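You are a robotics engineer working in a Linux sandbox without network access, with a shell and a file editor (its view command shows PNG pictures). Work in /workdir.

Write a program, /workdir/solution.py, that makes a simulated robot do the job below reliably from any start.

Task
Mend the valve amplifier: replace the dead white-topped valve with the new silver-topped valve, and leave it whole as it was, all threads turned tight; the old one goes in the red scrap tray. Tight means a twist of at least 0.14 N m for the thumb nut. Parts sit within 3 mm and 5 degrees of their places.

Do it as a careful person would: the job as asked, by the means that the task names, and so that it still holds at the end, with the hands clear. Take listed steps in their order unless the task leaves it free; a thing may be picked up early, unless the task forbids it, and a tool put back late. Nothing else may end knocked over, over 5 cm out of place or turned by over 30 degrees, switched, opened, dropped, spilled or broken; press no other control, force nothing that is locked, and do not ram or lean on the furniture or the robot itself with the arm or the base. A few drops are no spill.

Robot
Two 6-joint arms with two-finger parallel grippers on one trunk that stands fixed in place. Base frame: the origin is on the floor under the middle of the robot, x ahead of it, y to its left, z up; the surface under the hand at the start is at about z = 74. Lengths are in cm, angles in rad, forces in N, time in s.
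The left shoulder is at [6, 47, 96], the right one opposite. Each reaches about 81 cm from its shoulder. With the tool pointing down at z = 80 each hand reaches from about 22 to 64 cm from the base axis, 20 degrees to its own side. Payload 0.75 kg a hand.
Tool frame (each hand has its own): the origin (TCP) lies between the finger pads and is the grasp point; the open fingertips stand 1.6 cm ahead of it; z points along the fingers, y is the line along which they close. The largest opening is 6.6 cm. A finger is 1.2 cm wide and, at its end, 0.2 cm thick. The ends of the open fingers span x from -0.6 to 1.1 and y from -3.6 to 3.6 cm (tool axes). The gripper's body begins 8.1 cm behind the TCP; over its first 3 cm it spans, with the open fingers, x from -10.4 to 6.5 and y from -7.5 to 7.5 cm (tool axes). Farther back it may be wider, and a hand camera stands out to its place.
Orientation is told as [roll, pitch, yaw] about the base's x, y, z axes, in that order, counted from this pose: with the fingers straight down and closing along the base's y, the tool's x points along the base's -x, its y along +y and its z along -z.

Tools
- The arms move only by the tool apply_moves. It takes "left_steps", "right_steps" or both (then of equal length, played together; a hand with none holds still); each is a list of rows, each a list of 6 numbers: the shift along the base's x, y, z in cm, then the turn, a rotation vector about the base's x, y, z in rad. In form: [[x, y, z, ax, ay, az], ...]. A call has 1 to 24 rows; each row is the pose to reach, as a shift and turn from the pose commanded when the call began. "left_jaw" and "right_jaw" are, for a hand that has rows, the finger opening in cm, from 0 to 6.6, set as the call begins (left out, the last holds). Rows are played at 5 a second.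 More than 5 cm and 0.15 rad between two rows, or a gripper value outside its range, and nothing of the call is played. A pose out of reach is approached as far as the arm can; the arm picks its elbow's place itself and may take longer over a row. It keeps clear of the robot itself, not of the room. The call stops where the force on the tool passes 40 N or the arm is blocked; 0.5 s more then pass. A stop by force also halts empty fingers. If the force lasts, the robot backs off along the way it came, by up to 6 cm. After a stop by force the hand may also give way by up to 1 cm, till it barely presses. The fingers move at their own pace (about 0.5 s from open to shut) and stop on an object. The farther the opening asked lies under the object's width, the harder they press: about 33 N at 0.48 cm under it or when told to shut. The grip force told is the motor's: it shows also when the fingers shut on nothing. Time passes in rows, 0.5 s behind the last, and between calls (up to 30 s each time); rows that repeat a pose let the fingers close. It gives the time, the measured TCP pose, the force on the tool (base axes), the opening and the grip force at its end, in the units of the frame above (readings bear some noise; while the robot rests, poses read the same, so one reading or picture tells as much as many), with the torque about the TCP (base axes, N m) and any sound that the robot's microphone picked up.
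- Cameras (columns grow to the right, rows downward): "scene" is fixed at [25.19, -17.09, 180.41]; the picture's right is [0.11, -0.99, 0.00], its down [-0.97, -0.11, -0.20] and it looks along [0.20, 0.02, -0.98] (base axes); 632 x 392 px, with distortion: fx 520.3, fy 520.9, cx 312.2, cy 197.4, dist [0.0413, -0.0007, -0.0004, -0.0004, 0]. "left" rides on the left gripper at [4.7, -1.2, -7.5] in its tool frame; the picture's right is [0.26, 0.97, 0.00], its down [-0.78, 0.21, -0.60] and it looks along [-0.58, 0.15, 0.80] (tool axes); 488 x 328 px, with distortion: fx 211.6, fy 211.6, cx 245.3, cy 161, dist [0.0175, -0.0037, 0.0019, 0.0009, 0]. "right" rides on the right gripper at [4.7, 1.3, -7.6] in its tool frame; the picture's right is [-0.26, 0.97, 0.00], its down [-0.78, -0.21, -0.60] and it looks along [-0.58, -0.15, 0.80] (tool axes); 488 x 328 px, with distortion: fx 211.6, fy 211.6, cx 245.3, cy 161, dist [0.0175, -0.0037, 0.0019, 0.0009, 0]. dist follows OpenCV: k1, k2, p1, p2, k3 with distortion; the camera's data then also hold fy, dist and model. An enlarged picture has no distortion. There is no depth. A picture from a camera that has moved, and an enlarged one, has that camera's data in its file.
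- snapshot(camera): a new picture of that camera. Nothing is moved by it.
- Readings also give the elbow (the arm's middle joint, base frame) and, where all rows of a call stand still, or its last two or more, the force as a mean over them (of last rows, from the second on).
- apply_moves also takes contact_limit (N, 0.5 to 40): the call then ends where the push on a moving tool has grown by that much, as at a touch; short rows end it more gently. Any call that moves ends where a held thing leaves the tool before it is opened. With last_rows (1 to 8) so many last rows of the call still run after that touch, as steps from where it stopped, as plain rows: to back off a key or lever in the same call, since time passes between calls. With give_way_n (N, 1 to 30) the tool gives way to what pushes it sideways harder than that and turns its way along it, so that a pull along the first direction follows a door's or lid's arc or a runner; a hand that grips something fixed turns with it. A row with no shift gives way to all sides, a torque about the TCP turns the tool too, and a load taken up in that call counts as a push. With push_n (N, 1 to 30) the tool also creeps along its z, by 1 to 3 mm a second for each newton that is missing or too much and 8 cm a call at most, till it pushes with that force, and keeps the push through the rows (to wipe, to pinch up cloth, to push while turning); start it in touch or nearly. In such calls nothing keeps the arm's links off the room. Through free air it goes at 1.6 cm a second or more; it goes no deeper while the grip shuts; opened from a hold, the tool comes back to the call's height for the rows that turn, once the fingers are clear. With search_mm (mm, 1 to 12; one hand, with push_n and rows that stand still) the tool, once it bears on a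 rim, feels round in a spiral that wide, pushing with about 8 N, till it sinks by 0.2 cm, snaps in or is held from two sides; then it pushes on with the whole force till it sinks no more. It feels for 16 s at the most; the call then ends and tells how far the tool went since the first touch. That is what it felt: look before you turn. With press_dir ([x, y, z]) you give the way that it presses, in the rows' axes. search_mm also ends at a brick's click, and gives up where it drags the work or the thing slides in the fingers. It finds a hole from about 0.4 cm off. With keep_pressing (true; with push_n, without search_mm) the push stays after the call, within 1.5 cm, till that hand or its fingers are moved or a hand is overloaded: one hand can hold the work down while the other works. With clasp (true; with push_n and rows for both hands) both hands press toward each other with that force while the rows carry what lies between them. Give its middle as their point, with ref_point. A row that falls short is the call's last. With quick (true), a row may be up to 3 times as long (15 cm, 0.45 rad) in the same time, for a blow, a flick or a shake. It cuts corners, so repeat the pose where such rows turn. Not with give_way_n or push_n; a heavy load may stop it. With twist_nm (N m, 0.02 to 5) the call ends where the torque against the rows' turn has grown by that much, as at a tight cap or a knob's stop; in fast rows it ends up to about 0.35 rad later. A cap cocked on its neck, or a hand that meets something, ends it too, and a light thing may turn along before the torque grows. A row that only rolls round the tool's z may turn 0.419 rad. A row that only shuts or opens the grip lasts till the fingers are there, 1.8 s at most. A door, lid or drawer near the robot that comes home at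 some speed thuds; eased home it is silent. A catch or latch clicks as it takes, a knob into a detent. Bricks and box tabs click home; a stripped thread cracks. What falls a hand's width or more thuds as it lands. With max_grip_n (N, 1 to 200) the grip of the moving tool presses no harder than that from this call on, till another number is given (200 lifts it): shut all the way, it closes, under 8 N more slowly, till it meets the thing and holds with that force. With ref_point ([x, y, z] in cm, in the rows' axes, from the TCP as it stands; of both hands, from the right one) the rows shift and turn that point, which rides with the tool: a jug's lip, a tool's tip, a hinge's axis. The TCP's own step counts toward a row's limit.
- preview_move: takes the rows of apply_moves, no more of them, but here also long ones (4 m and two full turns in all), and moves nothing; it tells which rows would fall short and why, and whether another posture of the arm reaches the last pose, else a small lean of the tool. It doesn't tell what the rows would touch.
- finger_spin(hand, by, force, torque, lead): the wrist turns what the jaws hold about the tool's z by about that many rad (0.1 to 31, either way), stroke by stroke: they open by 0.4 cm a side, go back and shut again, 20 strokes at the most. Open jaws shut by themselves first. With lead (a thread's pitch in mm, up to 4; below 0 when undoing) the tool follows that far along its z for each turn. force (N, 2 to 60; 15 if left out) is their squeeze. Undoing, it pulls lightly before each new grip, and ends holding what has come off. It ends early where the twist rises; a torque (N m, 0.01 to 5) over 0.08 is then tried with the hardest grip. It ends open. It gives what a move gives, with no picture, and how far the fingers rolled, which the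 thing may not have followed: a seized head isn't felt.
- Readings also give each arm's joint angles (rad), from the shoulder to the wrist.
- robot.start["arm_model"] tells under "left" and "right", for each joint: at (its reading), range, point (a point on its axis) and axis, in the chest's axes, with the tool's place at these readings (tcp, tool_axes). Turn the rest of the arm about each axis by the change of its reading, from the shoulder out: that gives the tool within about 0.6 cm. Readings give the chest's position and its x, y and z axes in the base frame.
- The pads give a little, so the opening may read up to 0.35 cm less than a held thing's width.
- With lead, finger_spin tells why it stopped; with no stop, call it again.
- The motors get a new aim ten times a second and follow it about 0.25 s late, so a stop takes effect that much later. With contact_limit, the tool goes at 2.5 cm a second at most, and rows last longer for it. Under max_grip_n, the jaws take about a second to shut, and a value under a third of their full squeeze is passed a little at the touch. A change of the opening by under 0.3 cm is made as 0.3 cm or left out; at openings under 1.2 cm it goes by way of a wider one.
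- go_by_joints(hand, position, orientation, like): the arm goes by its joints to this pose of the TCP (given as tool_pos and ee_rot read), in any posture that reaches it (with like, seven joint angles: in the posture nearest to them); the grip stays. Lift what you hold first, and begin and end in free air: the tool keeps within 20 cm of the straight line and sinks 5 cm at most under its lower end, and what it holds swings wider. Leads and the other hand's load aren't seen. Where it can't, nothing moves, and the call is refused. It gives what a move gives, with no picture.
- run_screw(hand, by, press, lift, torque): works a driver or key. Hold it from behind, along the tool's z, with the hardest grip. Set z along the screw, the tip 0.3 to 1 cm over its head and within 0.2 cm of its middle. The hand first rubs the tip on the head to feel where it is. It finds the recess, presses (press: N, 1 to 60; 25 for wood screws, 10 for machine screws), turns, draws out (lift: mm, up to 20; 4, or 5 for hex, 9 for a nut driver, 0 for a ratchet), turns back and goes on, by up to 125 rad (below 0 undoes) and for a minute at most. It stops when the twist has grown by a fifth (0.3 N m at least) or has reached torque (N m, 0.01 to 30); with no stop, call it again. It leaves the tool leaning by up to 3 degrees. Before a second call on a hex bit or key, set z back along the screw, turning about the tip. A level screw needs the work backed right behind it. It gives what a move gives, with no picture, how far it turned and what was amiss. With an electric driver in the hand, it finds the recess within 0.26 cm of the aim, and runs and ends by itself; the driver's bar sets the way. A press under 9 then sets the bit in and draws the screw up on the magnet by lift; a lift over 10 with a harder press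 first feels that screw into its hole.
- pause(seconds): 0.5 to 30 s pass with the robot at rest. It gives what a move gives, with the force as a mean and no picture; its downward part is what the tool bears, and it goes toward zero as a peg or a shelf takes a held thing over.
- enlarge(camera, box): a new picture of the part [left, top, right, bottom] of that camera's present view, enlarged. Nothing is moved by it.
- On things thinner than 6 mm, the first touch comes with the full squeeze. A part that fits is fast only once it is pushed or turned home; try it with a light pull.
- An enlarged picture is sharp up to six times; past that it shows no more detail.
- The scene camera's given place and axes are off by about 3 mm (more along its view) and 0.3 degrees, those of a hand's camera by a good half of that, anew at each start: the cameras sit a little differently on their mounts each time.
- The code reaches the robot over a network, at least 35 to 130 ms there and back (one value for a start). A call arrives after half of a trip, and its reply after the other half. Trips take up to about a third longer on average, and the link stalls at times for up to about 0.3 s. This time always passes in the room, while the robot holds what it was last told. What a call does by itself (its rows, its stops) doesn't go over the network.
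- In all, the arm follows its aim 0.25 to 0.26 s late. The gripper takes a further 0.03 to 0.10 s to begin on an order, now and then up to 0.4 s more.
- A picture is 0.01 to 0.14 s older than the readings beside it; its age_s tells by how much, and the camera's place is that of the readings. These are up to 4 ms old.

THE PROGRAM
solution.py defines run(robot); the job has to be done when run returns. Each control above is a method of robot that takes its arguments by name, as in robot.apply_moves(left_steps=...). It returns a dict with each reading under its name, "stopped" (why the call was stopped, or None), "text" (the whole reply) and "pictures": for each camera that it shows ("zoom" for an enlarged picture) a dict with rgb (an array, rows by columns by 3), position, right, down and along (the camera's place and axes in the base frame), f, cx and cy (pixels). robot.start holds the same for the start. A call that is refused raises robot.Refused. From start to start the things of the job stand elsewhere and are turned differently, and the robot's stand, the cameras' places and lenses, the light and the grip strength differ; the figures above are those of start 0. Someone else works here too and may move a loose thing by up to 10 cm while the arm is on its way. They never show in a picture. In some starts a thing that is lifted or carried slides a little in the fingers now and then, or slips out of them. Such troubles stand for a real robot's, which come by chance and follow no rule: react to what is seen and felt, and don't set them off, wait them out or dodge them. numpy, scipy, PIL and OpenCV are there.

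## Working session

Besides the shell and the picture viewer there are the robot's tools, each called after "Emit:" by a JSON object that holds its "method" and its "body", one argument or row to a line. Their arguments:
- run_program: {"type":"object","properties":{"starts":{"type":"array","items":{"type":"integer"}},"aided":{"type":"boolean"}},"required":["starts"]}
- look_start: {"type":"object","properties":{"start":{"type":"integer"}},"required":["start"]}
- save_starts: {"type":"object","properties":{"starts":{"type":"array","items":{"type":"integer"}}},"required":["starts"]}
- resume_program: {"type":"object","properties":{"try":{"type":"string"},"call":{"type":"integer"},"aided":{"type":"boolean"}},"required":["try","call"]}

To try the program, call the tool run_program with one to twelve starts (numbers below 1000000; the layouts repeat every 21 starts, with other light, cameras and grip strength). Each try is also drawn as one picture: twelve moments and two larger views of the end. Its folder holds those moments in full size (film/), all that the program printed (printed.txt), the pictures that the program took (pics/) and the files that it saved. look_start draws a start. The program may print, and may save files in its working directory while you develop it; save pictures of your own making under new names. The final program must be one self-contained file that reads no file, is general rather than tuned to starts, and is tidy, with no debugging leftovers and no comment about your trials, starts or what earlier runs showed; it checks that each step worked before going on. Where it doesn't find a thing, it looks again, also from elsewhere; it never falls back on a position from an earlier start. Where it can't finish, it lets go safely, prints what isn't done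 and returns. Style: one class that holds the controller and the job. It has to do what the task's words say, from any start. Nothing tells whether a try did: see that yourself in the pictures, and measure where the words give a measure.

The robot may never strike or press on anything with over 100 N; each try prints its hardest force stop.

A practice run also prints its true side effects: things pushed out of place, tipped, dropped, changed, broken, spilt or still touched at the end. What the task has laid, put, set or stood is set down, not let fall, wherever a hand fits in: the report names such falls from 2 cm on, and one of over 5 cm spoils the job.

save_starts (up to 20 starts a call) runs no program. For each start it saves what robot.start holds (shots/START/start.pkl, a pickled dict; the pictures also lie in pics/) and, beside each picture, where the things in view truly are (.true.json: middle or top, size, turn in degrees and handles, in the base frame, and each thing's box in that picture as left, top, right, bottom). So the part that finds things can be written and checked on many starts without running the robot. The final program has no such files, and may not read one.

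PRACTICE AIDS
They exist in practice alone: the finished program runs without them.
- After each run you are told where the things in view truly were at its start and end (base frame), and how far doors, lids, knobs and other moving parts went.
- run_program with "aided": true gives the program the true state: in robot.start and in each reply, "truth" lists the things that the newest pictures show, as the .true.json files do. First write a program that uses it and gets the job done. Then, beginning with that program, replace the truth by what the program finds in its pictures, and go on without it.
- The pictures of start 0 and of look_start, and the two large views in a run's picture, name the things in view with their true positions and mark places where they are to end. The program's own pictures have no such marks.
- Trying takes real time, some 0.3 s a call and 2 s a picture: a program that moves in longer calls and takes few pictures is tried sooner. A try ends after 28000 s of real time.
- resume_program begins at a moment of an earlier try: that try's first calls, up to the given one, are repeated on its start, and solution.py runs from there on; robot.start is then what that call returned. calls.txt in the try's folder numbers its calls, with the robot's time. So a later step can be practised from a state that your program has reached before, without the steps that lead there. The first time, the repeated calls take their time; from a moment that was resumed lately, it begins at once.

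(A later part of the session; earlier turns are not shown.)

Emit:
{"method": "run_program", "body": {
  "starts": [161,162,163,164,166,167,168,169,170,171,172,173]
}}

```text
start 161: the program ran to its end; ended at 71 s after 35 calls; force stops 0; side effects: none; picture: runs/054_start161/film.png
truly, at the start (base frame, cm): valve cage middle [45.7, -5.0, 82.6], turned -90.0 degrees; silver-topped valve middle [45.7, -2.6, 81.1], turned -90.0 degrees; silver-topped valve middle [57.2, -26.1, 75.5], turned -81.0 degrees; thumb nut middle [45.7, 2.8, 88.2], turned -90.0 degrees; thumb nut middle [45.7, -12.8, 88.2], turned -90.0 degrees; dead white-topped valve middle [45.7, -7.4, 81.1], turned -90.0 degrees; amp scrap top [46.0, 18.2, 74.4], turned -90.0 degrees; amplifier chassis middle [47.9, -5.0, 81.3], turned -90.0 degrees; red scrap tray middle [46.0, 18.2, 75.4], turned -90.0 degrees
truly, at the end (base frame, cm): valve cage middle [45.7, -5.0, 82.6], turned -90.0 degrees; silver-topped valve middle [45.7, -2.6, 81.1], turned -90.0 degrees; silver-topped valve middle [50.8, -20.4, 75.5], turned 81.0 degrees; thumb nut middle [45.7, 2.8, 88.2], turned -90.0 degrees; thumb nut middle [45.7, -12.8, 88.2], turned -90.0 degrees; dead white-topped valve middle [45.7, -7.4, 81.1], turned -90.0 degrees; amp scrap top [46.0, 18.2, 74.4], turned -90.0 degrees; pickup cover middle [51.5, 51.5, 74.9], turned -90.0 degrees; red scrap tray middle [46.0, 18.2, 75.4], turned -90.0 degrees; cream coil middle [47.5, 64.0, 74.6], turned -86.0 degrees
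Trouble: the new valve is not where it was.
Trouble: the new valve cannot be reached.
Trouble: the new valve cannot be reached.
Trouble: the new valve cannot be reached.
Trouble: the new valve cannot be reached.
Trouble: the new valve cannot be reached.
Trouble: the new valve cannot be reached.
Trouble: the new valve cannot be reached.
Trouble: the new valve cannot be reached.
Not done: stand the new valve up, undo the right nut, undo the left nut, lift the cage off, pull the right cap, pull the left cap, lift the retainer off, find the dead valve, take the dead valve out, plug the new valve in, put the retainer back, push the left cap on, push the right cap on, put the cage back, tighten the right nut, tighten the left nut, put the dead valve in the tray.

start 162: the program ran to its end; ended at 1197 s after 888 calls; force stops 0; side effects: none; picture: runs/054_start162/film.png
truly, at the start (base frame, cm): valve cage middle [50.7, -15.0, 82.6], turned -90.0 degrees; silver-topped valve middle [50.7, -12.6, 81.1], turned -90.0 degrees; silver-topped valve middle [56.6, -41.4, 75.5], turned -109.0 degrees; thumb nut middle [50.7, -7.2, 88.2], turned -90.0 degrees; thumb nut middle [50.7, -22.8, 88.2], turned -90.0 degrees; dead white-topped valve middle [50.7, -17.4, 81.1], turned -90.0 degrees; amp scrap top [51.0, 8.2, 74.4], turned -90.0 degrees; amplifier chassis middle [52.9, -15.0, 81.3], turned -90.0 degrees; red scrap tray middle [51.0, 8.2, 75.4], turned -90.0 degrees
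truly, at the end (base frame, cm): valve cage middle [50.7, -14.9, 82.6], turned -90.0 degrees; silver-topped valve middle [50.6, -12.6, 81.1], turned -90.0 degrees; silver-topped valve middle [50.6, -17.4, 81.1], turned -46.0 degrees; thumb nut middle [50.6, -7.2, 88.2], turned 19.0 degrees; thumb nut middle [50.7, -22.8, 88.2], turned 0.0 degrees; dead white-topped valve middle [50.8, 9.2, 75.9], turned -179.0 degrees; amp scrap top [51.0, 8.2, 74.4], turned -90.0 degrees; pickup cover middle [56.5, 41.5, 74.9], turned -90.0 degrees
Trouble: the right arm was stopped (stopped in row 1 (right hand): the held thing left the tool; the commanded pose is now the measured one).
The amplifier is mended.

start 163: the program ran to its end; ended at 1044 s after 811 calls; force stops 0; side effects: none; picture: runs/054_start163/film.png
truly, at the start (base frame, cm): valve cage middle [45.7, -5.0, 82.6], turned -90.0 degrees; silver-topped valve middle [45.7, -2.6, 81.1], turned -90.0 degrees; silver-topped valve middle [37.1, -33.7, 75.5], turned -41.0 degrees; thumb nut middle [45.7, 2.8, 88.2], turned -90.0 degrees; thumb nut middle [45.7, -12.8, 88.2], turned -90.0 degrees; dead white-topped valve middle [45.7, -7.4, 81.1], turned -90.0 degrees; amp scrap top [46.0, 18.2, 74.4], turned -90.0 degrees; red scrap tray middle [46.0, 18.2, 75.4], turned -90.0 degrees; amplifier chassis middle [47.9, -5.0, 81.3], turned -90.0 degrees
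truly, at the end (base frame, cm): valve cage middle [45.7, -5.1, 82.6], turned -90.0 degrees; silver-topped valve middle [45.6, -2.6, 81.1], turned -90.0 degrees; thumb nut middle [45.6, 2.8, 88.2], turned 24.0 degrees; thumb nut middle [45.7, -12.8, 88.2], turned -49.0 degrees; dead white-topped valve middle [45.6, 18.3, 75.9], turned -179.0 degrees; amp scrap top [46.0, 18.2, 74.4], turned -90.0 degrees; pickup cover middle [51.5, 51.5, 74.9], turned -90.0 degrees; red scrap tray middle [46.0, 18.2, 75.4], turned -90.0 degrees; cream coil middle [47.5, 64.0, 74.6], turned -86.0 degrees
The amplifier is mended.

start 164: the program ran to its end; ended at 1034 s after 792 calls; force stops 3, the hardest at 40 N; side effects: none; picture: runs/054_start164/film.png
truly, at the start (base frame, cm): valve cage middle [45.7, -15.0, 82.6], turned -90.0 degrees; silver-topped valve middle [45.7, -12.6, 81.1], turned -90.0 degrees; silver-topped valve middle [54.9, -38.3, 75.5], turned 155.0 degrees; thumb nut middle [45.7, -7.2, 88.2], turned -90.0 degrees; thumb nut middle [45.7, -22.8, 88.2], turned -90.0 degrees; dead white-topped valve middle [45.7, -17.4, 81.1], turned -90.0 degrees; amp scrap top [46.0, 8.2, 74.4], turned -90.0 degrees; red scrap tray middle [46.0, 8.2, 75.4], turned -90.0 degrees; amplifier chassis middle [47.9, -15.0, 81.3], turned -90.0 degrees
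truly, at the end (base frame, cm): valve cage middle [45.7, -15.0, 82.6], turned -91.0 degrees; silver-topped valve middle [45.7, -12.6, 81.1], turned -90.0 degrees; silver-topped valve middle [45.7, -17.4, 81.1], turned -2.0 degrees; thumb nut middle [45.7, -7.2, 88.2], turned -5.0 degrees; thumb nut middle [45.7, -22.8, 88.2], turned -7.0 degrees; dead white-topped valve middle [46.0, 8.0, 75.9], turned -179.0 degrees; amp scrap top [46.0, 8.2, 74.4], turned -90.0 degrees; pickup cover middle [51.5, 41.5, 74.9], turned -90.0 degrees; cream coil middle [47.5, 54.0, 74.6], turned -86.0 degrees; black coil middle [54.0, 54.0, 74.6], turned -93.0 degrees; amplifier chassis middle [47.9, -15.0, 81.3], turned -90.0 degrees
Trouble: the right arm was stopped (stopped in row 2 (right hand): the force on the tool passed its limit at 40 N (the readings are from after the stop); the commanded pose is now the measured one).
Trouble: the right arm was stopped (stopped in row 2 (right hand): the force on the tool passed its limit at 40 N (the readings are from after the stop); the commanded pose is now the measured one).
Trouble: the right arm was stopped (stopped in row 2 (right hand): the force on the tool passed its limit at 40 N (the readings are from after the stop); the commanded pose is now the measured one).
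The amplifier is mended.

start 166: the program ran to its end; ended at 1104 s after 857 calls; force stops 0; side effects: none; picture: runs/054_start166/film.png
truly, at the start (base frame, cm): valve cage middle [50.7, -15.0, 82.6], turned -90.0 degrees; silver-topped valve middle [50.7, -12.6, 81.1], turned -90.0 degrees; silver-topped valve middle [35.5, -33.9, 75.5], turned 104.0 degrees; thumb nut middle [50.7, -7.2, 88.2], turned -90.0 degrees; thumb nut middle [50.7, -22.8, 88.2], turned -90.0 degrees; dead white-topped valve middle [50.7, -17.4, 81.1], turned -90.0 degrees; amp scrap top [51.0, 8.2, 74.4], turned -90.0 degrees; red scrap tray middle [51.0, 8.2, 75.4], turned -90.0 degrees; amplifier chassis middle [53.0, -15.0, 81.3], turned -90.0 degrees
truly, at the end (base frame, cm): valve cage middle [50.6, -14.9, 82.6], turned -90.0 degrees; silver-topped valve middle [50.7, -17.4, 81.1], turned 0.0 degrees; thumb nut middle [50.7, -7.2, 88.2], turned 55.0 degrees; thumb nut middle [50.7, -22.8, 88.2], turned -4.0 degrees; dead white-topped valve middle [50.9, 6.1, 75.9], turned -178.0 degrees; amp scrap top [51.0, 7.3, 74.4], turned -90.0 degrees; pickup cover middle [56.5, 41.5, 74.9], turned -90.0 degrees
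Trouble: the left nut is not where it was.
The amplifier is mended.

start 167: the program ran to its end; ended at 1154 s after 838 calls; force stops 0; side effects: none; picture: runs/054_start167/film.png
truly, at the start (base frame, cm): valve cage middle [45.7, -5.0, 82.6], turned -90.0 degrees; silver-topped valve middle [45.7, -2.6, 81.1], turned -90.0 degrees; silver-topped valve middle [35.2, 2.1, 75.5], turned -29.0 degrees; thumb nut middle [45.7, 2.8, 88.2], turned -90.0 degrees; thumb nut middle [45.7, -12.8, 88.2], turned -90.0 degrees; dead white-topped valve middle [45.7, -7.4, 81.1], turned -90.0 degrees; amp scrap top [46.0, 18.2, 74.4], turned -90.0 degrees; amplifier chassis middle [48.0, -5.0, 81.3], turned -90.0 degrees; red scrap tray middle [46.0, 18.2, 75.4], turned -90.0 degrees; amplifier leaflet middle [70.5, -11.6, 87.3], turned -95.0 degrees
truly, at the end (base frame, cm): valve cage middle [45.6, -5.1, 82.6], turned -90.0 degrees; silver-topped valve middle [45.7, -2.6, 81.1], turned -90.0 degrees; silver-topped valve middle [45.7, -7.4, 81.1], turned -137.0 degrees; thumb nut middle [45.7, 2.8, 88.2], turned 23.0 degrees; thumb nut middle [45.7, -12.8, 88.2], turned -5.0 degrees; dead white-topped valve middle [44.8, 18.2, 75.9], turned -179.0 degrees; amp scrap top [46.2, 18.2, 74.4], turned -90.0 degrees; pickup cover middle [51.5, 51.5, 74.9], turned -90.0 degrees; red scrap tray middle [46.2, 18.2, 75.4], turned -90.0 degrees; cream coil middle [47.5, 64.0, 74.6], turned -86.0 degrees
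Trouble: the new valve is not where it was.
The amplifier is mended.

start 168: the program ran to its end; ended at 1059 s after 793 calls; force stops 0; side effects: none; picture: runs/054_start168/film.png
truly, at the start (base frame, cm): valve cage middle [45.7, -15.0, 82.6], turned -90.0 degrees; silver-topped valve middle [45.7, -12.6, 81.1], turned -90.0 degrees; silver-topped valve middle [46.0, -29.9, 75.5], turned 88.0 degrees; thumb nut middle [45.7, -7.2, 88.2], turned -90.0 degrees; thumb nut middle [45.7, -22.8, 88.2], turned -90.0 degrees; dead white-topped valve middle [45.7, -17.4, 81.1], turned -90.0 degrees; amp scrap top [46.0, 8.2, 74.4], turned -90.0 degrees; amplifier chassis middle [47.9, -15.0, 81.3], turned -90.0 degrees; red scrap tray middle [46.0, 8.2, 75.4], turned -90.0 degrees
truly, at the end (base frame, cm): valve cage middle [45.4, -15.1, 82.6], turned -89.0 degrees; silver-topped valve middle [45.5, -12.7, 81.1], turned -89.0 degrees; silver-topped valve middle [45.5, -17.5, 81.1], turned -135.0 degrees; thumb nut middle [45.4, -7.3, 88.2], turned 2.0 degrees; thumb nut middle [45.6, -22.9, 88.2], turned -50.0 degrees; dead white-topped valve middle [45.7, 8.9, 75.9], turned -177.0 degrees; amp scrap top [46.0, 8.2, 74.4], turned -90.0 degrees; pickup cover middle [51.5, 41.5, 74.9], turned -90.0 degrees; cream coil middle [47.5, 54.0, 74.6], turned -86.0 degrees; black coil middle [54.0, 54.0, 74.6], turned -93.0 degrees; amplifier chassis middle [47.8, -15.1, 81.3], turned -89.0 degrees
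Trouble: the left cap is not where it was.
The amplifier is mended.

start 169: the program ran to its end; ended at 1099 s after 839 calls; force stops 0; side effects: none; picture: runs/054_start169/film.png
truly, at the start (base frame, cm): valve cage middle [45.7, -10.0, 82.6], turned -90.0 degrees; silver-topped valve middle [45.7, -7.6, 81.1], turned -90.0 degrees; silver-topped valve middle [33.6, -22.6, 75.5], turned -119.0 degrees; thumb nut middle [45.7, -2.2, 88.2], turned -90.0 degrees; thumb nut middle [45.7, -17.8, 88.2], turned -90.0 degrees; dead white-topped valve middle [45.7, -12.4, 81.1], turned -90.0 degrees; amp scrap top [46.0, 13.2, 74.4], turned -90.0 degrees; amplifier chassis middle [47.9, -10.0, 81.3], turned -90.0 degrees; red scrap tray middle [46.0, 13.2, 75.4], turned -90.0 degrees
truly, at the end (base frame, cm): valve cage middle [45.1, -10.1, 82.6], turned -88.0 degrees; silver-topped valve middle [45.2, -12.6, 81.1], turned 2.0 degrees; thumb nut middle [44.8, -2.4, 88.2], turned -38.0 degrees; thumb nut middle [45.5, -18.0, 88.2], turned -6.0 degrees; dead white-topped valve middle [44.0, 13.5, 75.9], turned -180.0 degrees; amp scrap top [46.0, 13.2, 74.4], turned -90.0 degrees; pickup cover middle [51.5, 46.5, 74.9], turned -90.0 degrees; cream coil middle [47.5, 59.0, 74.6], turned -86.0 degrees; black coil middle [54.0, 59.0, 74.6], turned -93.0 degrees; red scrap tray middle [46.0, 13.2, 75.4], turned -90.0 degrees
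Trouble: the right arm was stopped (stopped in row 16 (right hand): the held thing left the tool; the commanded pose is now the measured one).
The amplifier is mended.

start 170: the program ran to its end; ended at 1078 s after 798 calls; force stops 0; side effects: none; picture: runs/054_start170/film.png
truly, at the start (base frame, cm): valve cage middle [45.7, -5.0, 82.6], turned -90.0 degrees; silver-topped valve middle [45.7, -2.6, 81.1], turned -90.0 degrees; silver-topped valve middle [35.0, -31.4, 75.5], turned 102.0 degrees; thumb nut middle [45.7, 2.8, 88.2], turned -90.0 degrees; thumb nut middle [45.7, -12.8, 88.2], turned -90.0 degrees; dead white-topped valve middle [45.7, -7.4, 81.1], turned -90.0 degrees; amp scrap top [46.0, 18.2, 74.4], turned -90.0 degrees; red scrap tray middle [46.0, 18.2, 75.4], turned -90.0 degrees; amplifier chassis middle [48.0, -5.0, 81.3], turned -90.0 degrees
truly, at the end (base frame, cm): valve cage middle [45.7, -5.1, 82.6], turned -90.0 degrees; silver-topped valve middle [45.7, -2.6, 81.1], turned -90.0 degrees; thumb nut middle [45.7, 2.8, 88.2], turned 108.0 degrees; thumb nut middle [45.7, -12.8, 88.2], turned -55.0 degrees; dead white-topped valve middle [45.6, 18.1, 75.9], turned -178.0 degrees; amp scrap top [46.0, 18.2, 74.4], turned -90.0 degrees; pickup cover middle [51.5, 51.5, 74.9], turned -90.0 degrees; red scrap tray middle [46.0, 18.2, 75.4], turned -90.0 degrees; cream coil middle [47.5, 64.0, 74.6], turned -86.0 degrees
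The amplifier is mended.

start 171: the program ran to its end; ended at 1320 s after 1084 calls; force stops 1, the hardest at 40 N; side effects: none; picture: runs/054_start171/film.png
truly, at the start (base frame, cm): valve cage middle [45.7, -5.0, 82.6], turned -90.0 degrees; silver-topped valve middle [37.1, -30.9, 75.5], turned -127.0 degrees; thumb nut middle [45.7, 2.8, 88.2], turned -90.0 degrees; thumb nut middle [45.7, -12.8, 88.2], turned -90.0 degrees; dead white-topped valve middle [45.7, -7.4, 81.1], turned -90.0 degrees; amp scrap top [46.0, 18.2, 74.4], turned -90.0 degrees; red scrap tray middle [46.0, 18.2, 75.4], turned -90.0 degrees; amplifier chassis middle [48.0, -5.0, 81.3], turned -90.0 degrees
truly, at the end (base frame, cm): valve cage middle [45.6, -5.1, 82.6], turned -90.0 degrees; silver-topped valve middle [45.7, -7.4, 81.1], turned -46.0 degrees; thumb nut middle [45.7, 2.8, 88.2], turned 118.0 degrees; thumb nut middle [45.7, -12.8, 88.2], turned -52.0 degrees; dead white-topped valve middle [45.6, 18.1, 75.9], turned -179.0 degrees; amp scrap top [46.0, 18.2, 74.4], turned -90.0 degrees; pickup cover middle [51.5, 51.5, 74.9], turned -90.0 degrees; red scrap tray middle [46.0, 18.2, 75.4], turned -90.0 degrees; cream coil middle [47.5, 64.0, 74.6], turned -86.0 degrees
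Trouble: the left arm was stopped (stopped in row 6 (left hand): the force on the tool passed its limit at 40 N (the readings are from after the stop); the commanded pose is now the measured one).
The amplifier is mended.

start 172: the program ran to its end; ended at 1140 s after 882 calls; force stops 0; side effects: none; picture: runs/054_start172/film.png
truly, at the start (base frame, cm): valve cage middle [45.7, -5.0, 82.6], turned -90.0 degrees; silver-topped valve middle [54.2, -25.2, 75.5], turned 33.0 degrees; thumb nut middle [45.7, 2.8, 88.2], turned -90.0 degrees; thumb nut middle [45.7, -12.8, 88.2], turned -90.0 degrees; dead white-topped valve middle [45.7, -7.4, 81.1], turned -90.0 degrees; amp scrap top [46.0, 18.2, 74.4], turned -90.0 degrees; amplifier chassis middle [47.9, -5.0, 81.3], turned -90.0 degrees; red scrap tray middle [46.0, 18.2, 75.4], turned -90.0 degrees
truly, at the end (base frame, cm): valve cage middle [45.7, -5.0, 82.6], turned -90.0 degrees; thumb nut middle [45.7, 2.8, 88.2], turned 23.0 degrees; thumb nut middle [45.7, -12.8, 88.2], turned -48.0 degrees; dead white-topped valve middle [44.8, 18.1, 75.9], turned 180.0 degrees; amp scrap top [46.0, 18.2, 74.4], turned -90.0 degrees; pickup cover middle [51.5, 51.5, 74.9], turned -90.0 degrees; red scrap tray middle [46.0, 18.2, 75.4], turned -90.0 degrees; cream coil middle [47.5, 64.0, 74.6], turned -86.0 degrees
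The amplifier is mended.

start 173: the program ran to its end; ended at 1146 s after 812 calls; force stops 0; side effects: none; picture: runs/054_start173/film.png
truly, at the start (base frame, cm): valve cage middle [45.7, -5.0, 82.6], turned -90.0 degrees; silver-topped valve middle [45.7, -2.6, 81.1], turned -90.0 degrees; silver-topped valve middle [58.5, -30.5, 75.5], turned 99.0 degrees; thumb nut middle [45.7, 2.8, 88.2], turned -90.0 degrees; thumb nut middle [45.7, -12.8, 88.2], turned -90.0 degrees; dead white-topped valve middle [45.7, -7.4, 81.1], turned -90.0 degrees; amp scrap top [46.0, 18.2, 74.4], turned -90.0 degrees; amplifier chassis middle [47.9, -5.0, 81.3], turned -90.0 degrees; red scrap tray middle [46.0, 18.2, 75.4], turned -90.0 degrees; amplifier leaflet middle [71.7, -1.9, 87.3], turned -96.0 degrees
truly, at the end (base frame, cm): valve cage middle [45.7, -5.0, 82.6], turned -90.0 degrees; thumb nut middle [45.7, 2.8, 88.2], turned 4.0 degrees; thumb nut middle [45.7, -12.8, 88.2], turned -55.0 degrees; dead white-topped valve middle [45.5, 18.6, 75.9], turned -179.0 degrees; amp scrap top [46.0, 18.2, 74.4], turned -90.0 degrees; pickup cover middle [51.5, 51.5, 74.9], turned -90.0 degrees; red scrap tray middle [46.0, 18.2, 75.4], turned -90.0 degrees; cream coil middle [47.5, 64.0, 74.6], turned -86.0 degrees
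The amplifier is mended.
```

View /workdir/runs/054_start161/film.png

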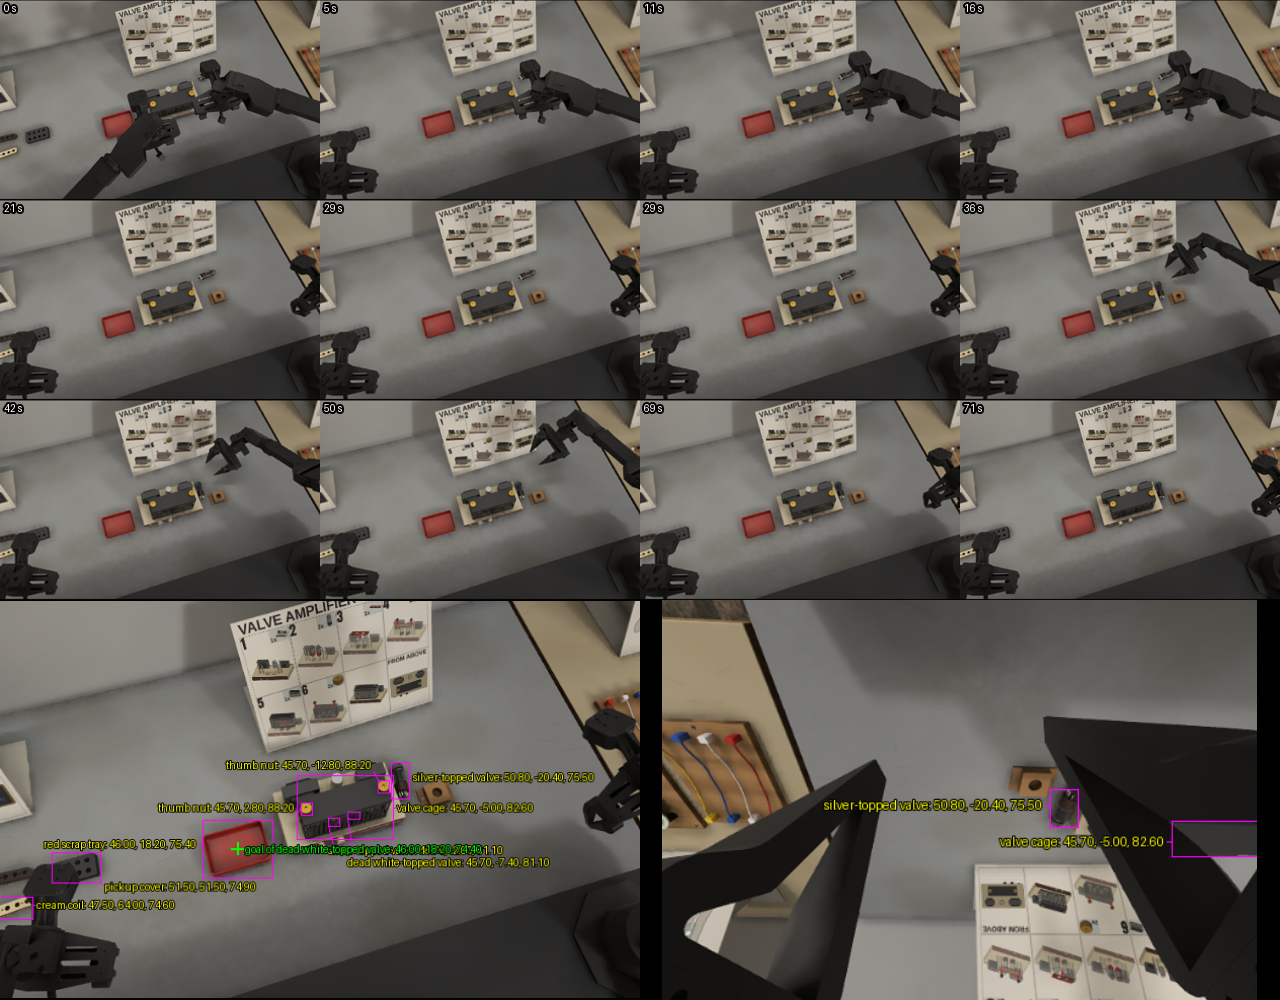

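```bash
cd /workdir; ls runs/054_start161 runs/054_start161/pics | head -60; cat dev/mock.py; cat /tmp/t8.py; cat /tmp/t1.py
```

```text
runs/054_start161:
calls.txt
film
film.png
pics
printed.txt
solution.py

runs/054_start161/pics:
000_left.json
000_left.png
000_right.json
000_right.png
000_scene.json
000_scene.png
003_zoom.json
003_zoom.png
007_zoom.json
007_zoom.png
010_zoom.json
010_zoom.png
011_zoom.json
011_zoom.png
012_zoom.json
012_zoom.png
013_zoom.json
013_zoom.png
014_zoom.json
014_zoom.png
016_zoom.json
016_zoom.png
019_zoom.json
019_zoom.png
020_zoom.json
020_zoom.png
022_zoom.json
022_zoom.png
023_zoom.json
023_zoom.png
027_zoom.json
027_zoom.png
028_zoom.json
028_zoom.png
032_zoom.json
032_zoom.png
033_zoom.json
033_zoom.png
import sys, pickle, json; sys.path.insert(0, '/workdir/dev')
from job import *
np.set_printoptions(precision=2, suppress=True, linewidth=200)
class R: Refused = KeyError
def mock(start):
    r = R(); r.start = pickle.load(open(f'/workdir/shots/{start}/start.pkl', 'rb')); m = Mender(r)
    t = json.load(open(f'/workdir/shots/{start}/pics/000_scene.true.json')); t = t if isinstance(t, list) else t['things']
    y0 = {0:-15,11:-15,13:-15,17:-15,18:-15,15:-15,19:-15,1:-10,7:-10,8:-10,9:-10}.get(start, -5)
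    m.state[42:44] = 50.7 if start in (15, 19) else 45.65, y0
    m.things['block'].T = pose([-.25, -22, 0]); m.things['tray'].T = pose([.3, 23.2, 0])
    return m
VALVES = {0:(46,-29.9,0),1:(33.6,-22.6,-119),2:(35,-31.5,102),3:(37.1,-30.9,-127),4:(54.2,-25.2,33),5:(58.5,-30.5,99),6:(61.4,-30.6,145),7:(54.4,-34.1,-67),8:(57.9,-35.2,28),9:(51.1,-30.2,-52),10:(53.1,-35.3,24),11:(57.2,-36.2,98),12:(32.3,1.4,-62),13:(53.4,-35.6,-55),14:(57.2,-26,-81),15:(56.6,-41.4,-109),16:(37.1,-33.7,-41),17:(54.9,-38.3,155),18:(30.9,-18.3,175),19:(35.5,-33.9,104)}
def lying(m, x, y, yaw):
    T = turned(np.radians(yaw)) @ VALVE.rests[0]
    return shifted(T, (moved(inv(m.bench()), [x, y, 74]) - moved(T, 2.85 * EZ)) * [1, 1, 0])
def state(run, k):
    import devjob
    class U(pickle.Unpickler):
        def find_class(s, m, n): return super().find_class('devjob' if 'run_path' in m else m, n)
    m = Mender.__new__(Mender); m.__dict__.update(U(open(f'/workdir/runs/{run}/state_{k}.pkl', 'rb')).load()); m.robot = R()
    sorts = {k.name: k for k in (NUT, CAP, CAGE, RETAINER, VALVE, BLOCK, TRAY)}
    for t in m.things.values(): t.sort = sorts[t.sort.name]; t.__dict__.setdefault('unrest', .04)
    for h in m.hands: h.__dict__.setdefault('balked', [])
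    return m
import sys, time; sys.path.insert(0, '/workdir/dev')
from mock import *
class Stop(Exception): pass
def stub(m, out):
    real = m.plan
    def plan(*a):
        t = time.time(); p = real(*a); out.append(f'{p.cost:.1f}'); return p
    m.plan = plan
    def take(thing, p):
        if p.cost == np.inf: raise Trouble('no grip')
        m._t = thing; return p.hand, p.goal
    m.take = take
    def set_down(hand, goal):
        m._t.T = goal; m._t.fitted = False; out.append(f'{m._t.name} by {hand.name} to {goal[:2,3].round(0)} slant {tilt(goal):.1f}')
    m.set_down = set_down
    def forget(thing, T):
        rest = min(thing.sort.rests, key=lambda r: abs(tilt(r) - tilt(T)))
        if not thing.sort.folds and .1 < tilt(rest) < 3:
            T = T @ turned(np.arctan2(-T[2, 1], -T[2, 0]))
        thing.T = settled(T, thing.sort, rest, 0)
    m.forget = forget
    m.use = lambda h: h
    m.travel = lambda hand, T, jaw=None: out.append(f'travel {hand.name}')
    m.sight = m.glide = m.rise = lambda *a, **k: None
    def engage(*a, **k): raise Stop
    m.engage = engage
def parked(start, out):
    m = mock(start); stub(m, out); m.things['new valve'].T = m.things['block'].T @ pose(BLOCK_Z * EZ)
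    for label, step, *a in m.steps()[2:8]: m.park(*a)
    return m
if __name__ == '__main__':
  for start in 0, 1, 2, 15:
    out = []; m = parked(start, out); print(start, '; '.join(out))
    for x, y, yaw in (-9, -3, 90), (-9, 5, 60), (-8, -10, 0), (5, -30, 0), (-24, 0, 90), (-10, 20, 0):
        out.clear(); m.dead = v = m.things['right valve']; v.fitted = False; v.T = pose([x, y, 0]) @ turned(np.radians(yaw)) @ pose(-1.85 * EX) @ VALVE.rests[0]
        t = time.time()
        try: m.scrap(False); out.append('OK')
        except Trouble as e: out.append(f'FAIL {e}')
        print('   ', (x, y, yaw), f'{time.time()-t:.0f}s', '; '.join(out))
import sys, time; sys.path.insert(0, '/workdir/dev')
from mock import *
class Stop(Exception): pass
def trial(start, xyz=None):
    m = mock(start); v = m.things['new valve']; v.T = lying(m, *(xyz or VALVES[start])); out = []
    real = m.plan
    def plan(*a):
        t = time.time(); p = real(*a); out.append(f'plan {p.cost:.2f} {time.time()-t:.1f}s'); return p
    m.plan = plan
    def take(thing, p):
        if p.cost == np.inf: raise Trouble('no grip')
        m._p = p; return p.hand, p.goal
    m.take = take
    def set_down(hand, goal):
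        v.T = goal; out.append(f'relaid by {hand.name} at {moved(m.bench(), goal[:3,3])[:2]} z {goal[:3,2]}')
    m.set_down = set_down
    m.forget = lambda thing, T: setattr(thing, 'T', T)
    m.use = lambda h: h
    m.travel = lambda hand, T, jaw=None: out.append(f'shove {hand.name} from {moved(m.bench(), T[:3,3])}')
    m.sight = m.glide = m.rise = lambda *a, **k: None
    def engage(*a): raise Stop
    m.engage = engage
    t = time.time()
    try: m.stand_valve()
    except Stop: out.append('OK')
    except Trouble as e: out.append(f'FAIL {e}')
    return f'{start} {time.time()-t:.1f}s ' + '; '.join(out)
if __name__ == '__main__':
    from multiprocessing import Pool
    with Pool(4) as p:
        for r in p.imap(trial, range(20)): print(r, flush=True)
```

```bash
cd /workdir; cat src/f_sensing.py; cat src/b_shapes.py | sed -n 85,134p
```

```text
    # -------------------------------------------------------------------------------------------- seeing

    def look(self, hand, focus=None, radius=None):
        """A view from a hand's camera: all of it, or enlarged to a ball round a point."""
        T, corners = self.where(hand) @ hand.mount, np.r_[0, 0, hand.size]
        if focus is not None:
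            ahead = moved(inv(T), focus)
            half = np.clip(radius * hand.f / max(ahead[2], 1) / hand.size[1], 1 / 12, 1 / 2) * hand.size
            middle = np.clip(project(hand, ahead), half, hand.size - half)
            corners = np.r_[middle - half, middle + half]
        reply = self.robot.enlarge(camera=hand.name, box=[round(corner) for corner in corners])
        return make_view(reply['pictures']['zoom'], T, hand.cast)

    def screens(self, hand, held=True):
        """What of the robot, and of its load, may hide things from a hand's camera."""
        T = self.where(hand)
        screens = [(shape(finger_solids(self.width(hand))), T), (shape(self.other_hand(hand)), pose())]
        return screens + [(hand.held.sort.shape, T @ hand.grip)] if held and hand.held else screens

    def calibrate(self, hand):
        """Find where the camera sits on the hand, from the fingers in its picture."""
        T = self.where(hand)
        view = self.look(hand, moved(T, EZ), 3.5)
        cov = np.diag([.17, .17, .17, .002, .002, .002]) ** 2
        found = match(finger_edges(self.width(hand)), T, cov, view, about=hand.mount[:3, 3])
        if found.score > .5:
            hand.mount = inv(found.T) @ view.T
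        return found

    def locate(self, hand, views, slack=1.):
        """Learn where a hand is from how the amplifier and the block show in its views."""
        believed, origin = self.where(hand), np.zeros(3)

        def apparent(state):
            return offset(believed @ inv(self.where(hand, state=state)), pose(), origin)

        self.cov[42:, 42:] += np.diag([.01, .01, 0, .0007]) ** 2
        H = np.array([apparent(self.state + 1e-4 * change) / 1e-4 for change in np.eye(46)]).T
        S = H @ self.cov @ H.T + np.diag([.03, .03, .03, .001, .001, .001]) ** 2
        pieces, screens = list(CHASSIS), self.screens(hand)
        for thing in self.things.values():
            if thing.T is not None and (thing.fitted or thing.sort is BLOCK):
                pieces += placed(thing.sort.shape.pieces, thing.T)
            elif thing.T is not None:
                screens.append((thing.sort.shape, thing.T))
        body = shape(pieces)
        found = match(body, pose(), S * slack ** 2, views[0], screens)
        if len(views) > 1:
            found = fit(body, pose(), 4 * S * slack ** 2, views, screens, start=found.T)
        found.good = found.score > .4 + 4 / max(found.support, 1)
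        if found.good:
            gain = self.cov @ H.T @ np.linalg.inv(S)
            after = np.linalg.inv(np.linalg.inv(found.cov) + np.linalg.inv(S) * (1 - .25 / slack ** 2))
            self.cov = self.cov - gain @ (S - after) @ gain.T
            for _ in range(3):
                remaining = self.where(hand) @ inv(believed) @ found.T
                self.state = self.state + gain @ offset(remaining, pose(), origin)
        for view in views:
            view.T = self.where(hand) @ hand.mount
        return found

    def inspect(self, hand, views):
        """Measure how the held part sits in the fingers: about as it was taken, unless it has clearly slid."""
        sort, T, fingers = hand.held.sort, self.where(hand), self.screens(hand, held=False)
        pad, fits = moved(inv(hand.taken), PAD), []
        for shifts, pitch in ([.12, .025, .08], .015), ([.5, .025, .9], .12):
            cov = doubt(hand.taken, shifts, [.005, pitch, .005])
            found = match(sort.shape, T @ hand.taken, cov, views[-1], fingers, pad, tries=600)
            fits.append(fit(sort.shape, T @ hand.taken, 4 * cov, views, fingers, pad, (3, 3), found.T))
        slid = fits[1].score > fits[0].score + .07
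        found = fits[int(slid)]
        found.good = found.score > .35
        if found.good:
            hand.grip = inv(T) @ found.T
            hand.taken = hand.grip if slid else hand.taken
        return found

    def sight(self, hand, focus=None, radius=3., slack=1.):
        """Look, all round and closely at a point, and learn where the hand and what it holds are."""
        views = [self.look(hand)] + ([] if focus is None else [self.look(hand, focus, radius)])
        self.locate(hand, views, slack)
        if hand.held:
            self.inspect(hand, views)
        return views

    def spot(self, hand, thing, view, spread=.35, height=None):
        """Measure a thing that should be near its known place. One that rests on something keeps its height."""
        sort, screens = thing.sort, self.screens(hand) + [(self.scene(without=thing), pose())]
        height = thing.unrest if height is None else height
        swing = .001 if is_round(sort, thing.T) else spread / min(6, 2 * sort.span)
        cov = doubt(thing.T, [spread, spread, height], [height / 10, height / 10, swing])
        found = match(sort.shape, thing.T, cov, view, screens, sort.middle, tries=600)
        found.good = found.score > .85 * sort.clear
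        if found.good and not thing.fitted:
            step = np.r_[moved(found.T, sort.middle) - moved(thing.T, sort.middle), gap(found.T, thing.T)[3:]]
            axes = np.kron(np.eye(2), thing.T[:3, :3].T)
            thing.T = nudged(thing.T, axes @ (step * [1, 1, 0, 0, 0, 1]), sort.middle) if height < .1 else found.T
        return found

    def seek(self, hand, thing, view, centre, radius):
        """Look closely at the patches of a thing's colour that a view shows within a square, and within reach.

        A thing that has been lost may lie on top of another, or lean on it.
        """
        sort, screens = thing.sort, self.screens(hand) + [(self.scene(without=thing), pose())]
        floor = self.scene(without=thing, small=False) if radius < 20 else shape([])
        spots, best = patches(sort, view, screens, centre, radius, floor), sort.clear
        ahead = moved(self.bench(), spots)[:, 0]
        for patch in spots[(ahead > NEAR_X - 6) & (ahead < FAR_X + 3)][:4]:
            close = self.look(hand, patch, 1.7 * sort.span + 1)
            found = recognise(sort, close, screens, patch)
            if found.support > 30:
                score, T, unrest = found.score, settled(found.T, sort, found.rest, patch[2] - sort.level), .04
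                if thing.last is not None and sort.span > 3:
                    cov = doubt(T, [.8, .8, 1.2], [.15, .15, .1])
                    free = match(sort.shape, T, cov, close, screens, sort.middle, tries=4000)
                    if free.score > score + .08:
                        score, T, unrest = free.score, free.T, .4
                face = moved(T @ inv(found.rest), square(.5 * sort.size, .1 * sort.size) + sort.level * EZ)
                coloured = tint(close, face[in_sight(close, face, screens)], sort.colour).sum() / len(face)
                if score > best and coloured > .2:
                    best, thing.T, thing.unrest = score, T, unrest
            if best > sort.clear + .15:
                break
        return thing.T is not None

    def seek_seated(self, hand, thing):
        """See whether a thing that was lost over a seat has dropped back onto it."""
        sort, block = thing.sort, self.things['block']
        seats = [thing.seat] + [block.T @ pose(BLOCK_Z * EZ)] * (sort is VALVE) if block.T is not None else [thing.seat]
        for seat in seats:
            if seat is not None and thing.last is not None and norm(thing.last[:2] - seat[:2, 3]) < 4:
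                thing.T = shifted(seat, .4 * sort.entry * EZ)
                found = self.spot(hand, thing, self.look(hand, moved(seat, sort.middle), sort.span + 2), .15, .5)
                if found.score > sort.clear and found.support > 25:
                    thing.T, thing.fitted = shifted(seat, (found.T - seat)[2, 3] * EZ), seat is thing.seat
                    return True
                thing.T = None
        return False

    def lookouts(self, hand):
        """Poses from which a hand's camera sees the table in front of the robot."""
        return [self.in_front(x, -y * hand.side, 108, 0, lean)
                for x, y, lean in ((33, 14, .12), (33, 14, -.15), (35, 36, -.15), (35, 36, .15))]

    def find_amplifier(self, hand):
        for k in range(len(self.lookouts(hand))):
            self.travel(hand, self.lookouts(hand)[k], jaw=6.6)
            view, screens = self.look(hand), self.screens(hand)
            bench = self.bench()
            for patch in patches(AMPLIFIER, view, screens, view.T[:2, 3] + [20, 0], 36)[:3]:
                found, kept = recognise(AMPLIFIER, view, screens, patch, slack=7), (self.state.copy(), self.cov.copy())
                if found.score > .4 and found.support > 50:
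                    T = bench @ found.T
                    self.state[42:] = T[0, 3], T[1, 3], 0, np.arctan2(T[1, 0], T[0, 0])
                    self.cov[42:, 42:] = np.diag([3, 3, .5, .1]) ** 2
                    if self.locate(hand, [self.look(hand)]).score > .62:
                        return
                    self.state, self.cov = kept
        raise Trouble('the amplifier was not found')

    def recall(self, thing):
        """Look for a thing if it is missing, first with the hand on the side where it was."""
        if thing.T is None and not self.holder(thing):
            leftward = thing.sort is TRAY if thing.last is None else moved(self.bench(), thing.last)[1] > 5
            if not any(self.find(self.use(hand), thing) for hand in self.hands[::-1 if leftward else 1]):
                raise Trouble(f'the {thing.name} was not found')

    def find(self, hand, thing):
        """Look for a thing: round where it was last, then from one lookout after another."""
        middle = moved(inv(self.bench()), [42, -20 * hand.side, 74])
        places = [(lookout, middle, 30) for lookout in self.lookouts(hand)]
        if thing.last is not None:
            x, y, _ = moved(self.bench(), thing.last)
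            above = [self.in_front(np.clip(x, 30, 50), y, 98, yaw) for yaw in (0, 2, -2)]
            places = [(T, thing.last, 16) for T in above if within_range(self.solve(hand, T))] + places
        for lookout, centre, radius in [(None, *places[0][1:])] + places:
            with suppress(Trouble):
                if lookout is not None:
                    self.travel(hand, lookout, jaw=6.6)
                view = self.sight(hand)[0]
                if self.seek_seated(hand, thing) or self.seek(hand, thing, view, centre, radius):
                    return True
        return False

        E[:, :12] = (E[:, :12].reshape(-1, 3) @ T[:3, :3].T).reshape(-1, 12)
        E[:, :3] += T[:3, 3]
        out.append((E, None if planes is None else planes @ inv(T)))
    return out


def shape(pieces):
    edges, solids = [NO_EDGES], []
    for E, planes in pieces:
        edges.append(E.copy())
        edges[-1][:, 15] = -1 if planes is None else len(solids)
        solids += [] if planes is None else [planes]
    return Record(pieces=pieces, edges=np.vstack(edges), planes=np.vstack(solids + [np.zeros((0, 4))]),
                  starts=np.cumsum([0] + [len(planes) for planes in solids[:-1]]))


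def distance(body, points):
    """How far each point at least is from the solids of a shape; below 0 inside."""
    return np.maximum.reduceat(points @ body.planes[:, :3].T + body.planes[:, 3], body.starts, axis=1).min(1)


def pierce(body, points, rays, grow=0):
    """How far along each ray, from 0 to 1, it leaves each solid of a shape; 0 where it misses the solid."""
    if not len(body.planes):
        return np.zeros((len(points), 1))
    height, slope = points @ body.planes[:, :3].T + body.planes[:, 3] - grow, rays @ body.planes[:, :3].T
    cut = -height / np.where(np.abs(slope) < 1e-9, 1e-9, slope)
    enter = np.maximum.reduceat(np.where(slope <= -1e-9, cut, 0), body.starts, axis=1)
    leave = np.minimum.reduceat(np.where(slope > -1e-9, cut, 1), body.starts, axis=1).clip(0, 1)
    return np.where(np.maximum(enter, 0) < leave, leave, 0)


def hidden(body, points, eye, grow, owner=-1):
    """Which points the solids of a shape hide from an eye; a point's own solid does not count."""
    hit = pierce(body, points, eye - points, grow) > 0
    return (hit & (np.reshape(owner, (-1, 1)) != np.arange(hit.shape[1]))).any(1)


def on_top(body, points):
    """The points, each at the height of the highest solid of a shape there, or on the table."""
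    return np.c_[points[:, :2], 20 * pierce(body, points * [1, 1, 0], 20 * EZ).max(1)]


def skin(low, high, step=2):
    """Points on the faces of a box."""
    ticks = [np.linspace(a, b, int(np.ceil((b - a) / step)) + 1) for a, b in zip(low, high)]
    points = np.array(list(product(*ticks)))
    return points[(np.isclose(points, low) | np.isclose(points, high)).any(1)]
```

```bash
cd /workdir; cat /tmp/t4.py; nproc; cat dev/build.sh; cat dev/ed.py; cat /tmp/dropper.py; grep -n "def settled" -A14 src/d_vision.py
```

```text
import sys; sys.path.insert(0,'/tmp')
from t1 import *
rng = np.random.default_rng(1); cases = []
while len(cases) < 120:
    s = int(rng.integers(20)); x, y, yaw = VALVES[s]; a = rng.uniform(0, 7); d = rng.uniform(3, 10)
    p = (round(x + d*np.cos(a),1), round(y + d*np.sin(a),1), round(yaw + rng.uniform(-20, 20)))
    m = mock(s); T = lying(m, *p); pts = moved(T, VALVE.points[:, :3])
    if (distance(m.scene(), pts) - VALVE.points[:, 3]).min() > .5 and moved(m.bench(), pts)[:, 0].max() < 64: cases.append((s, p))
def f(c): return str(c[1]) + ' ' + trial(*c)
from multiprocessing import Pool
with Pool(2) as p: rs = p.map(f, cases)
print(sum('OK' in r for r in rs), len(rs), sum('shove' in r for r in rs), sum('relaid' in r for r in rs))
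for r in rs:
    if 'OK' not in r or 'shove' in r or r.count('relaid') > 1 or 'left' in r: print(r)
2
#!/bin/bash
# build.sh [experiment file]: dev solution = sources + harness + experiment
cd /workdir; cat src/[a-h]_*.py > dev/job.py; cat dev/job.py dev/harness.py > dev/devjob.py
if [ -n "$1" ]; then cat dev/devjob.py $1 > solution.py; python3 -m py_compile solution.py; fi
def sub(path,a,b,cnt=1):
    path='/workdir/'+path; s=open(path).read(); assert a in s,(path,a); open(path,'w').write(s.replace(a,b,cnt))
def cut(path,a,b,new):
    path='/workdir/'+path; s=open(path).read(); i=s.index(a); j=s.index(b,i) if b else len(s); open(path,'w').write(s[:i]+new+s[j:])
A,B,C,D,E,F,G,H=['src/'+n+'.py' for n in 'a_geometry b_shapes c_models d_vision e_control f_sensing g_handling h_job'.split()]
HAR='dev/harness.py'
class Dropper(Dev):
    """Test only: lets a part go in mid travel."""
    drops = {}
    def follow(self, hand, path, jaw=None):
        name = hand.held and hand.held.name
        if name in self.drops and self.drops[name] == self.step_no and sys._getframe(1).f_code.co_name == 'travel':
            del self.drops[name]; k = max(1, int(len(path) * self.rng.uniform(.1, .95)))
            super().follow(hand, path[:k]); self.say('TESTDROP', name, self.where(hand)[:3, 3])
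            self.play(hand, [hand.command] * 3, jaw=self.width(hand) + 1.2); self.play(hand, [hand.command] * 5, jaw=0)
            raise Trouble('test drop')
        return super().follow(hand, path, jaw)
    def some(self, order, drops):
        self.drops = dict(drops); self.rng = np.random.default_rng(int(abs(self.now['right_tool_pos'][0] * 1000 + self.now['left_tool_pos'][1] * 77777)))
        for k in order:
            self.step_no = k; self.go(k, k + 1)
            if 'GAVE UP' in open('log.txt').read(): break
        self.say('END')
184:def settled(T, sort, rest, height):
185-    """The nearest pose in which a thing rests in a given way on a level surface."""
186-    R = T[:3, :3] @ rest[:3, :3].T
187-    flat = pose(height * EZ) @ turned(np.arctan2(R[1, 0] - R[0, 1], R[0, 0] + R[1, 1])) @ rest
188-    return shifted(flat, (moved(T, sort.middle) - moved(flat, sort.middle)) * [1, 1, 0])
189-
190-
191-def patches(sort, view, screens, centre, radius, floor=shape([])):
192-    """Where, within a square on the table or on a floor, a view shows a thing's colour; the clearest first."""
193-    step = max(.3, sort.size / 4)
194-    grid = on_top(floor, square(radius, step) + [centre[0], centre[1], 0]) + sort.level * EZ
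195-    seen, heat = in_sight(view, grid, screens), np.zeros(len(grid), np.float32)
196-    heat[seen] = tint(view, grid[seen], sort.colour)
197-    heat = cv2.GaussianBlur(heat.reshape(round(len(grid) ** .5), -1), (0, 0), .6 * sort.size / step)
198-    peaks = np.flatnonzero((heat == cv2.dilate(heat, np.ones((9, 9), np.uint8))) & (heat > .2))
```

```bash
cd /workdir; grep -l "is not where it was" runs/0[3-5]*/printed.txt | while read f; do echo "$f: $(grep -h 'is not where it was' $f | cut -c1-70 | sort | uniq -c | tr '\n' ';')"; done | cut -c1-200 | tail -50
```

```text
runs/030_start62/printed.txt:       1 Trouble: the cage is not where it was.;
runs/031_start45/printed.txt:       1 Trouble: the left nut is not where it was.;
runs/034_start71/printed.txt:       1 Trouble: the retainer is not where it was.;
runs/034_start72/printed.txt:       1 Trouble: the retainer is not where it was.;
runs/034_start73/printed.txt:       1 Trouble: the left nut is not where it was.;
runs/034_start74/printed.txt:       1 Trouble: the new valve is not where it was.;
runs/034_start78/printed.txt:       1 Trouble: the left cap is not where it was.;
runs/035_start101/printed.txt:       1 Trouble: the new valve is not where it was.;
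runs/035_start102/printed.txt:       1 Trouble: the new valve is not where it was.;
runs/035_start88/printed.txt:       1 Trouble: the left cap is not where it was.;
runs/035_start94/printed.txt:       5 Trouble: the block is not where it was.;
runs/035_start96/printed.txt:       1 Trouble: the new valve is not where it was.;
runs/035_start97/printed.txt:       4 Trouble: the block is not where it was.;      1 Trouble: the new valve is not where it was.;
runs/035_start98/printed.txt:       1 Trouble: the retainer is not where it was.;
runs/042_start87/printed.txt:       1 Trouble: the retainer is not where it was.;
runs/043_start110/printed.txt:       1 Trouble: the new valve is not where it was.;      1 Trouble: the right valve is not where it was.;
runs/043_start116/printed.txt:       2 Trouble: the retainer is not where it was.;
runs/044_start117/printed.txt:       1 Trouble: the cage is not where it was.;
runs/044_start124/printed.txt:       1 Trouble: the retainer is not where it was.;
runs/044_start137/printed.txt:       1 Trouble: the retainer is not where it was.;
runs/045_start148/printed.txt:       1 Trouble: the right valve is not where it was.;
runs/052_start150/printed.txt:       1 Trouble: the retainer is not where it was.;
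runs/052_start151/printed.txt:       2 Trouble: the retainer is not where it was.;
runs/052_start155/printed.txt:       1 Trouble: the retainer is not where it was.;
runs/052_start158/printed.txt:       1 Trouble: the new valve is not where it was.;
runs/053_start2/printed.txt:       3 Trouble: the right nut is not where it was.;
runs/054_start161/printed.txt:       1 Trouble: the new valve is not where it was.;
runs/054_start166/printed.txt:       1 Trouble: the left nut is not where it was.;
runs/054_start167/printed.txt:       1 Trouble: the new valve is not where it was.;
runs/054_start168/printed.txt:       1 Trouble: the left cap is not where it was.;
```

```bash
cd /workdir; sed -i "s#0\[45\]\[25\]_start\*/state_16#052_start*/state_16#" /tmp/f1.py; ls runs/045*/state_16.pkl runs/044*/state_16.pkl | wc -l;  timeout 570 python3 /tmp/f1.py 40 0 1 11 12 13 14 15 16
```

```text
23
STEP 1 ok 40 of 40 shoved 0 relaid 23
STEP 11 ok 40 of 40 shoved 0 relaid 0
STEP 12 ok 40 of 40 shoved 0 relaid 0
STEP 13 ok 40 of 40 shoved 0 relaid 5
STEP 14 ok 40 of 40 shoved 0 relaid 0
STEP 15 ok 40 of 40 shoved 0 relaid 4
STEP 16 ok 40 of 40 shoved 0 relaid 6
```

```bash
cd /workdir; sed -i "s#052_start\*/state_16#0[45][452]_start*/state_16#; s#^STEP = #RUNS = [r for r in RUNS if os.path.exists(f'/workdir/runs/{r}/state_1.pkl')]\nSTEP = #" /tmp/f1.py; timeout 575 python3 /tmp/f1.py 80 1 1 11 12 13 14 15 16
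```

```text
STEP 1 ok 78 of 80 shoved 1 relaid 53
    1 10 start158 new valve at [ 10.3 -15.4] x 56 yaw 135 room 0.4 2s inf; inf; FAIL the new valve cannot be reached
    1 28 start146 new valve at [-6.4 11.8] x 39 yaw -9 room 0.4 3s inf; inf; FAIL the new valve cannot be reached
STEP 11 ok 80 of 80 shoved 0 relaid 0
STEP 12 ok 80 of 80 shoved 0 relaid 2
STEP 13 ok 78 of 80 shoved 0 relaid 18
    13 57 start125 right cap at [-12.6  -6.2] x 33 yaw 87 room 0.8 3s inf; inf; FAIL the right cap cannot be reached
    13 75 start131 right cap at [-20.9  -6.5] x 24 yaw 91 room 0.3 2s inf; inf; FAIL the right cap cannot be reached
STEP 14 ok 80 of 80 shoved 1 relaid 0
STEP 15 ok 80 of 80 shoved 0 relaid 10
STEP 16 ok 77 of 80 shoved 0 relaid 47
    16 7 start140 left nut at [-3.2 16. ] x 42 yaw 24 room 0.3 3s inf; inf; FAIL the left nut cannot be reached
    16 24 start149 left nut at [-2.2 15.9] x 44 yaw 132 room 0.4 3s inf; inf; FAIL the left nut cannot be reached
    16 30 start151 left nut at [-4.2 15. ] x 41 yaw 139 room 0.8 3s inf; inf; FAIL the left nut cannot be reached
```

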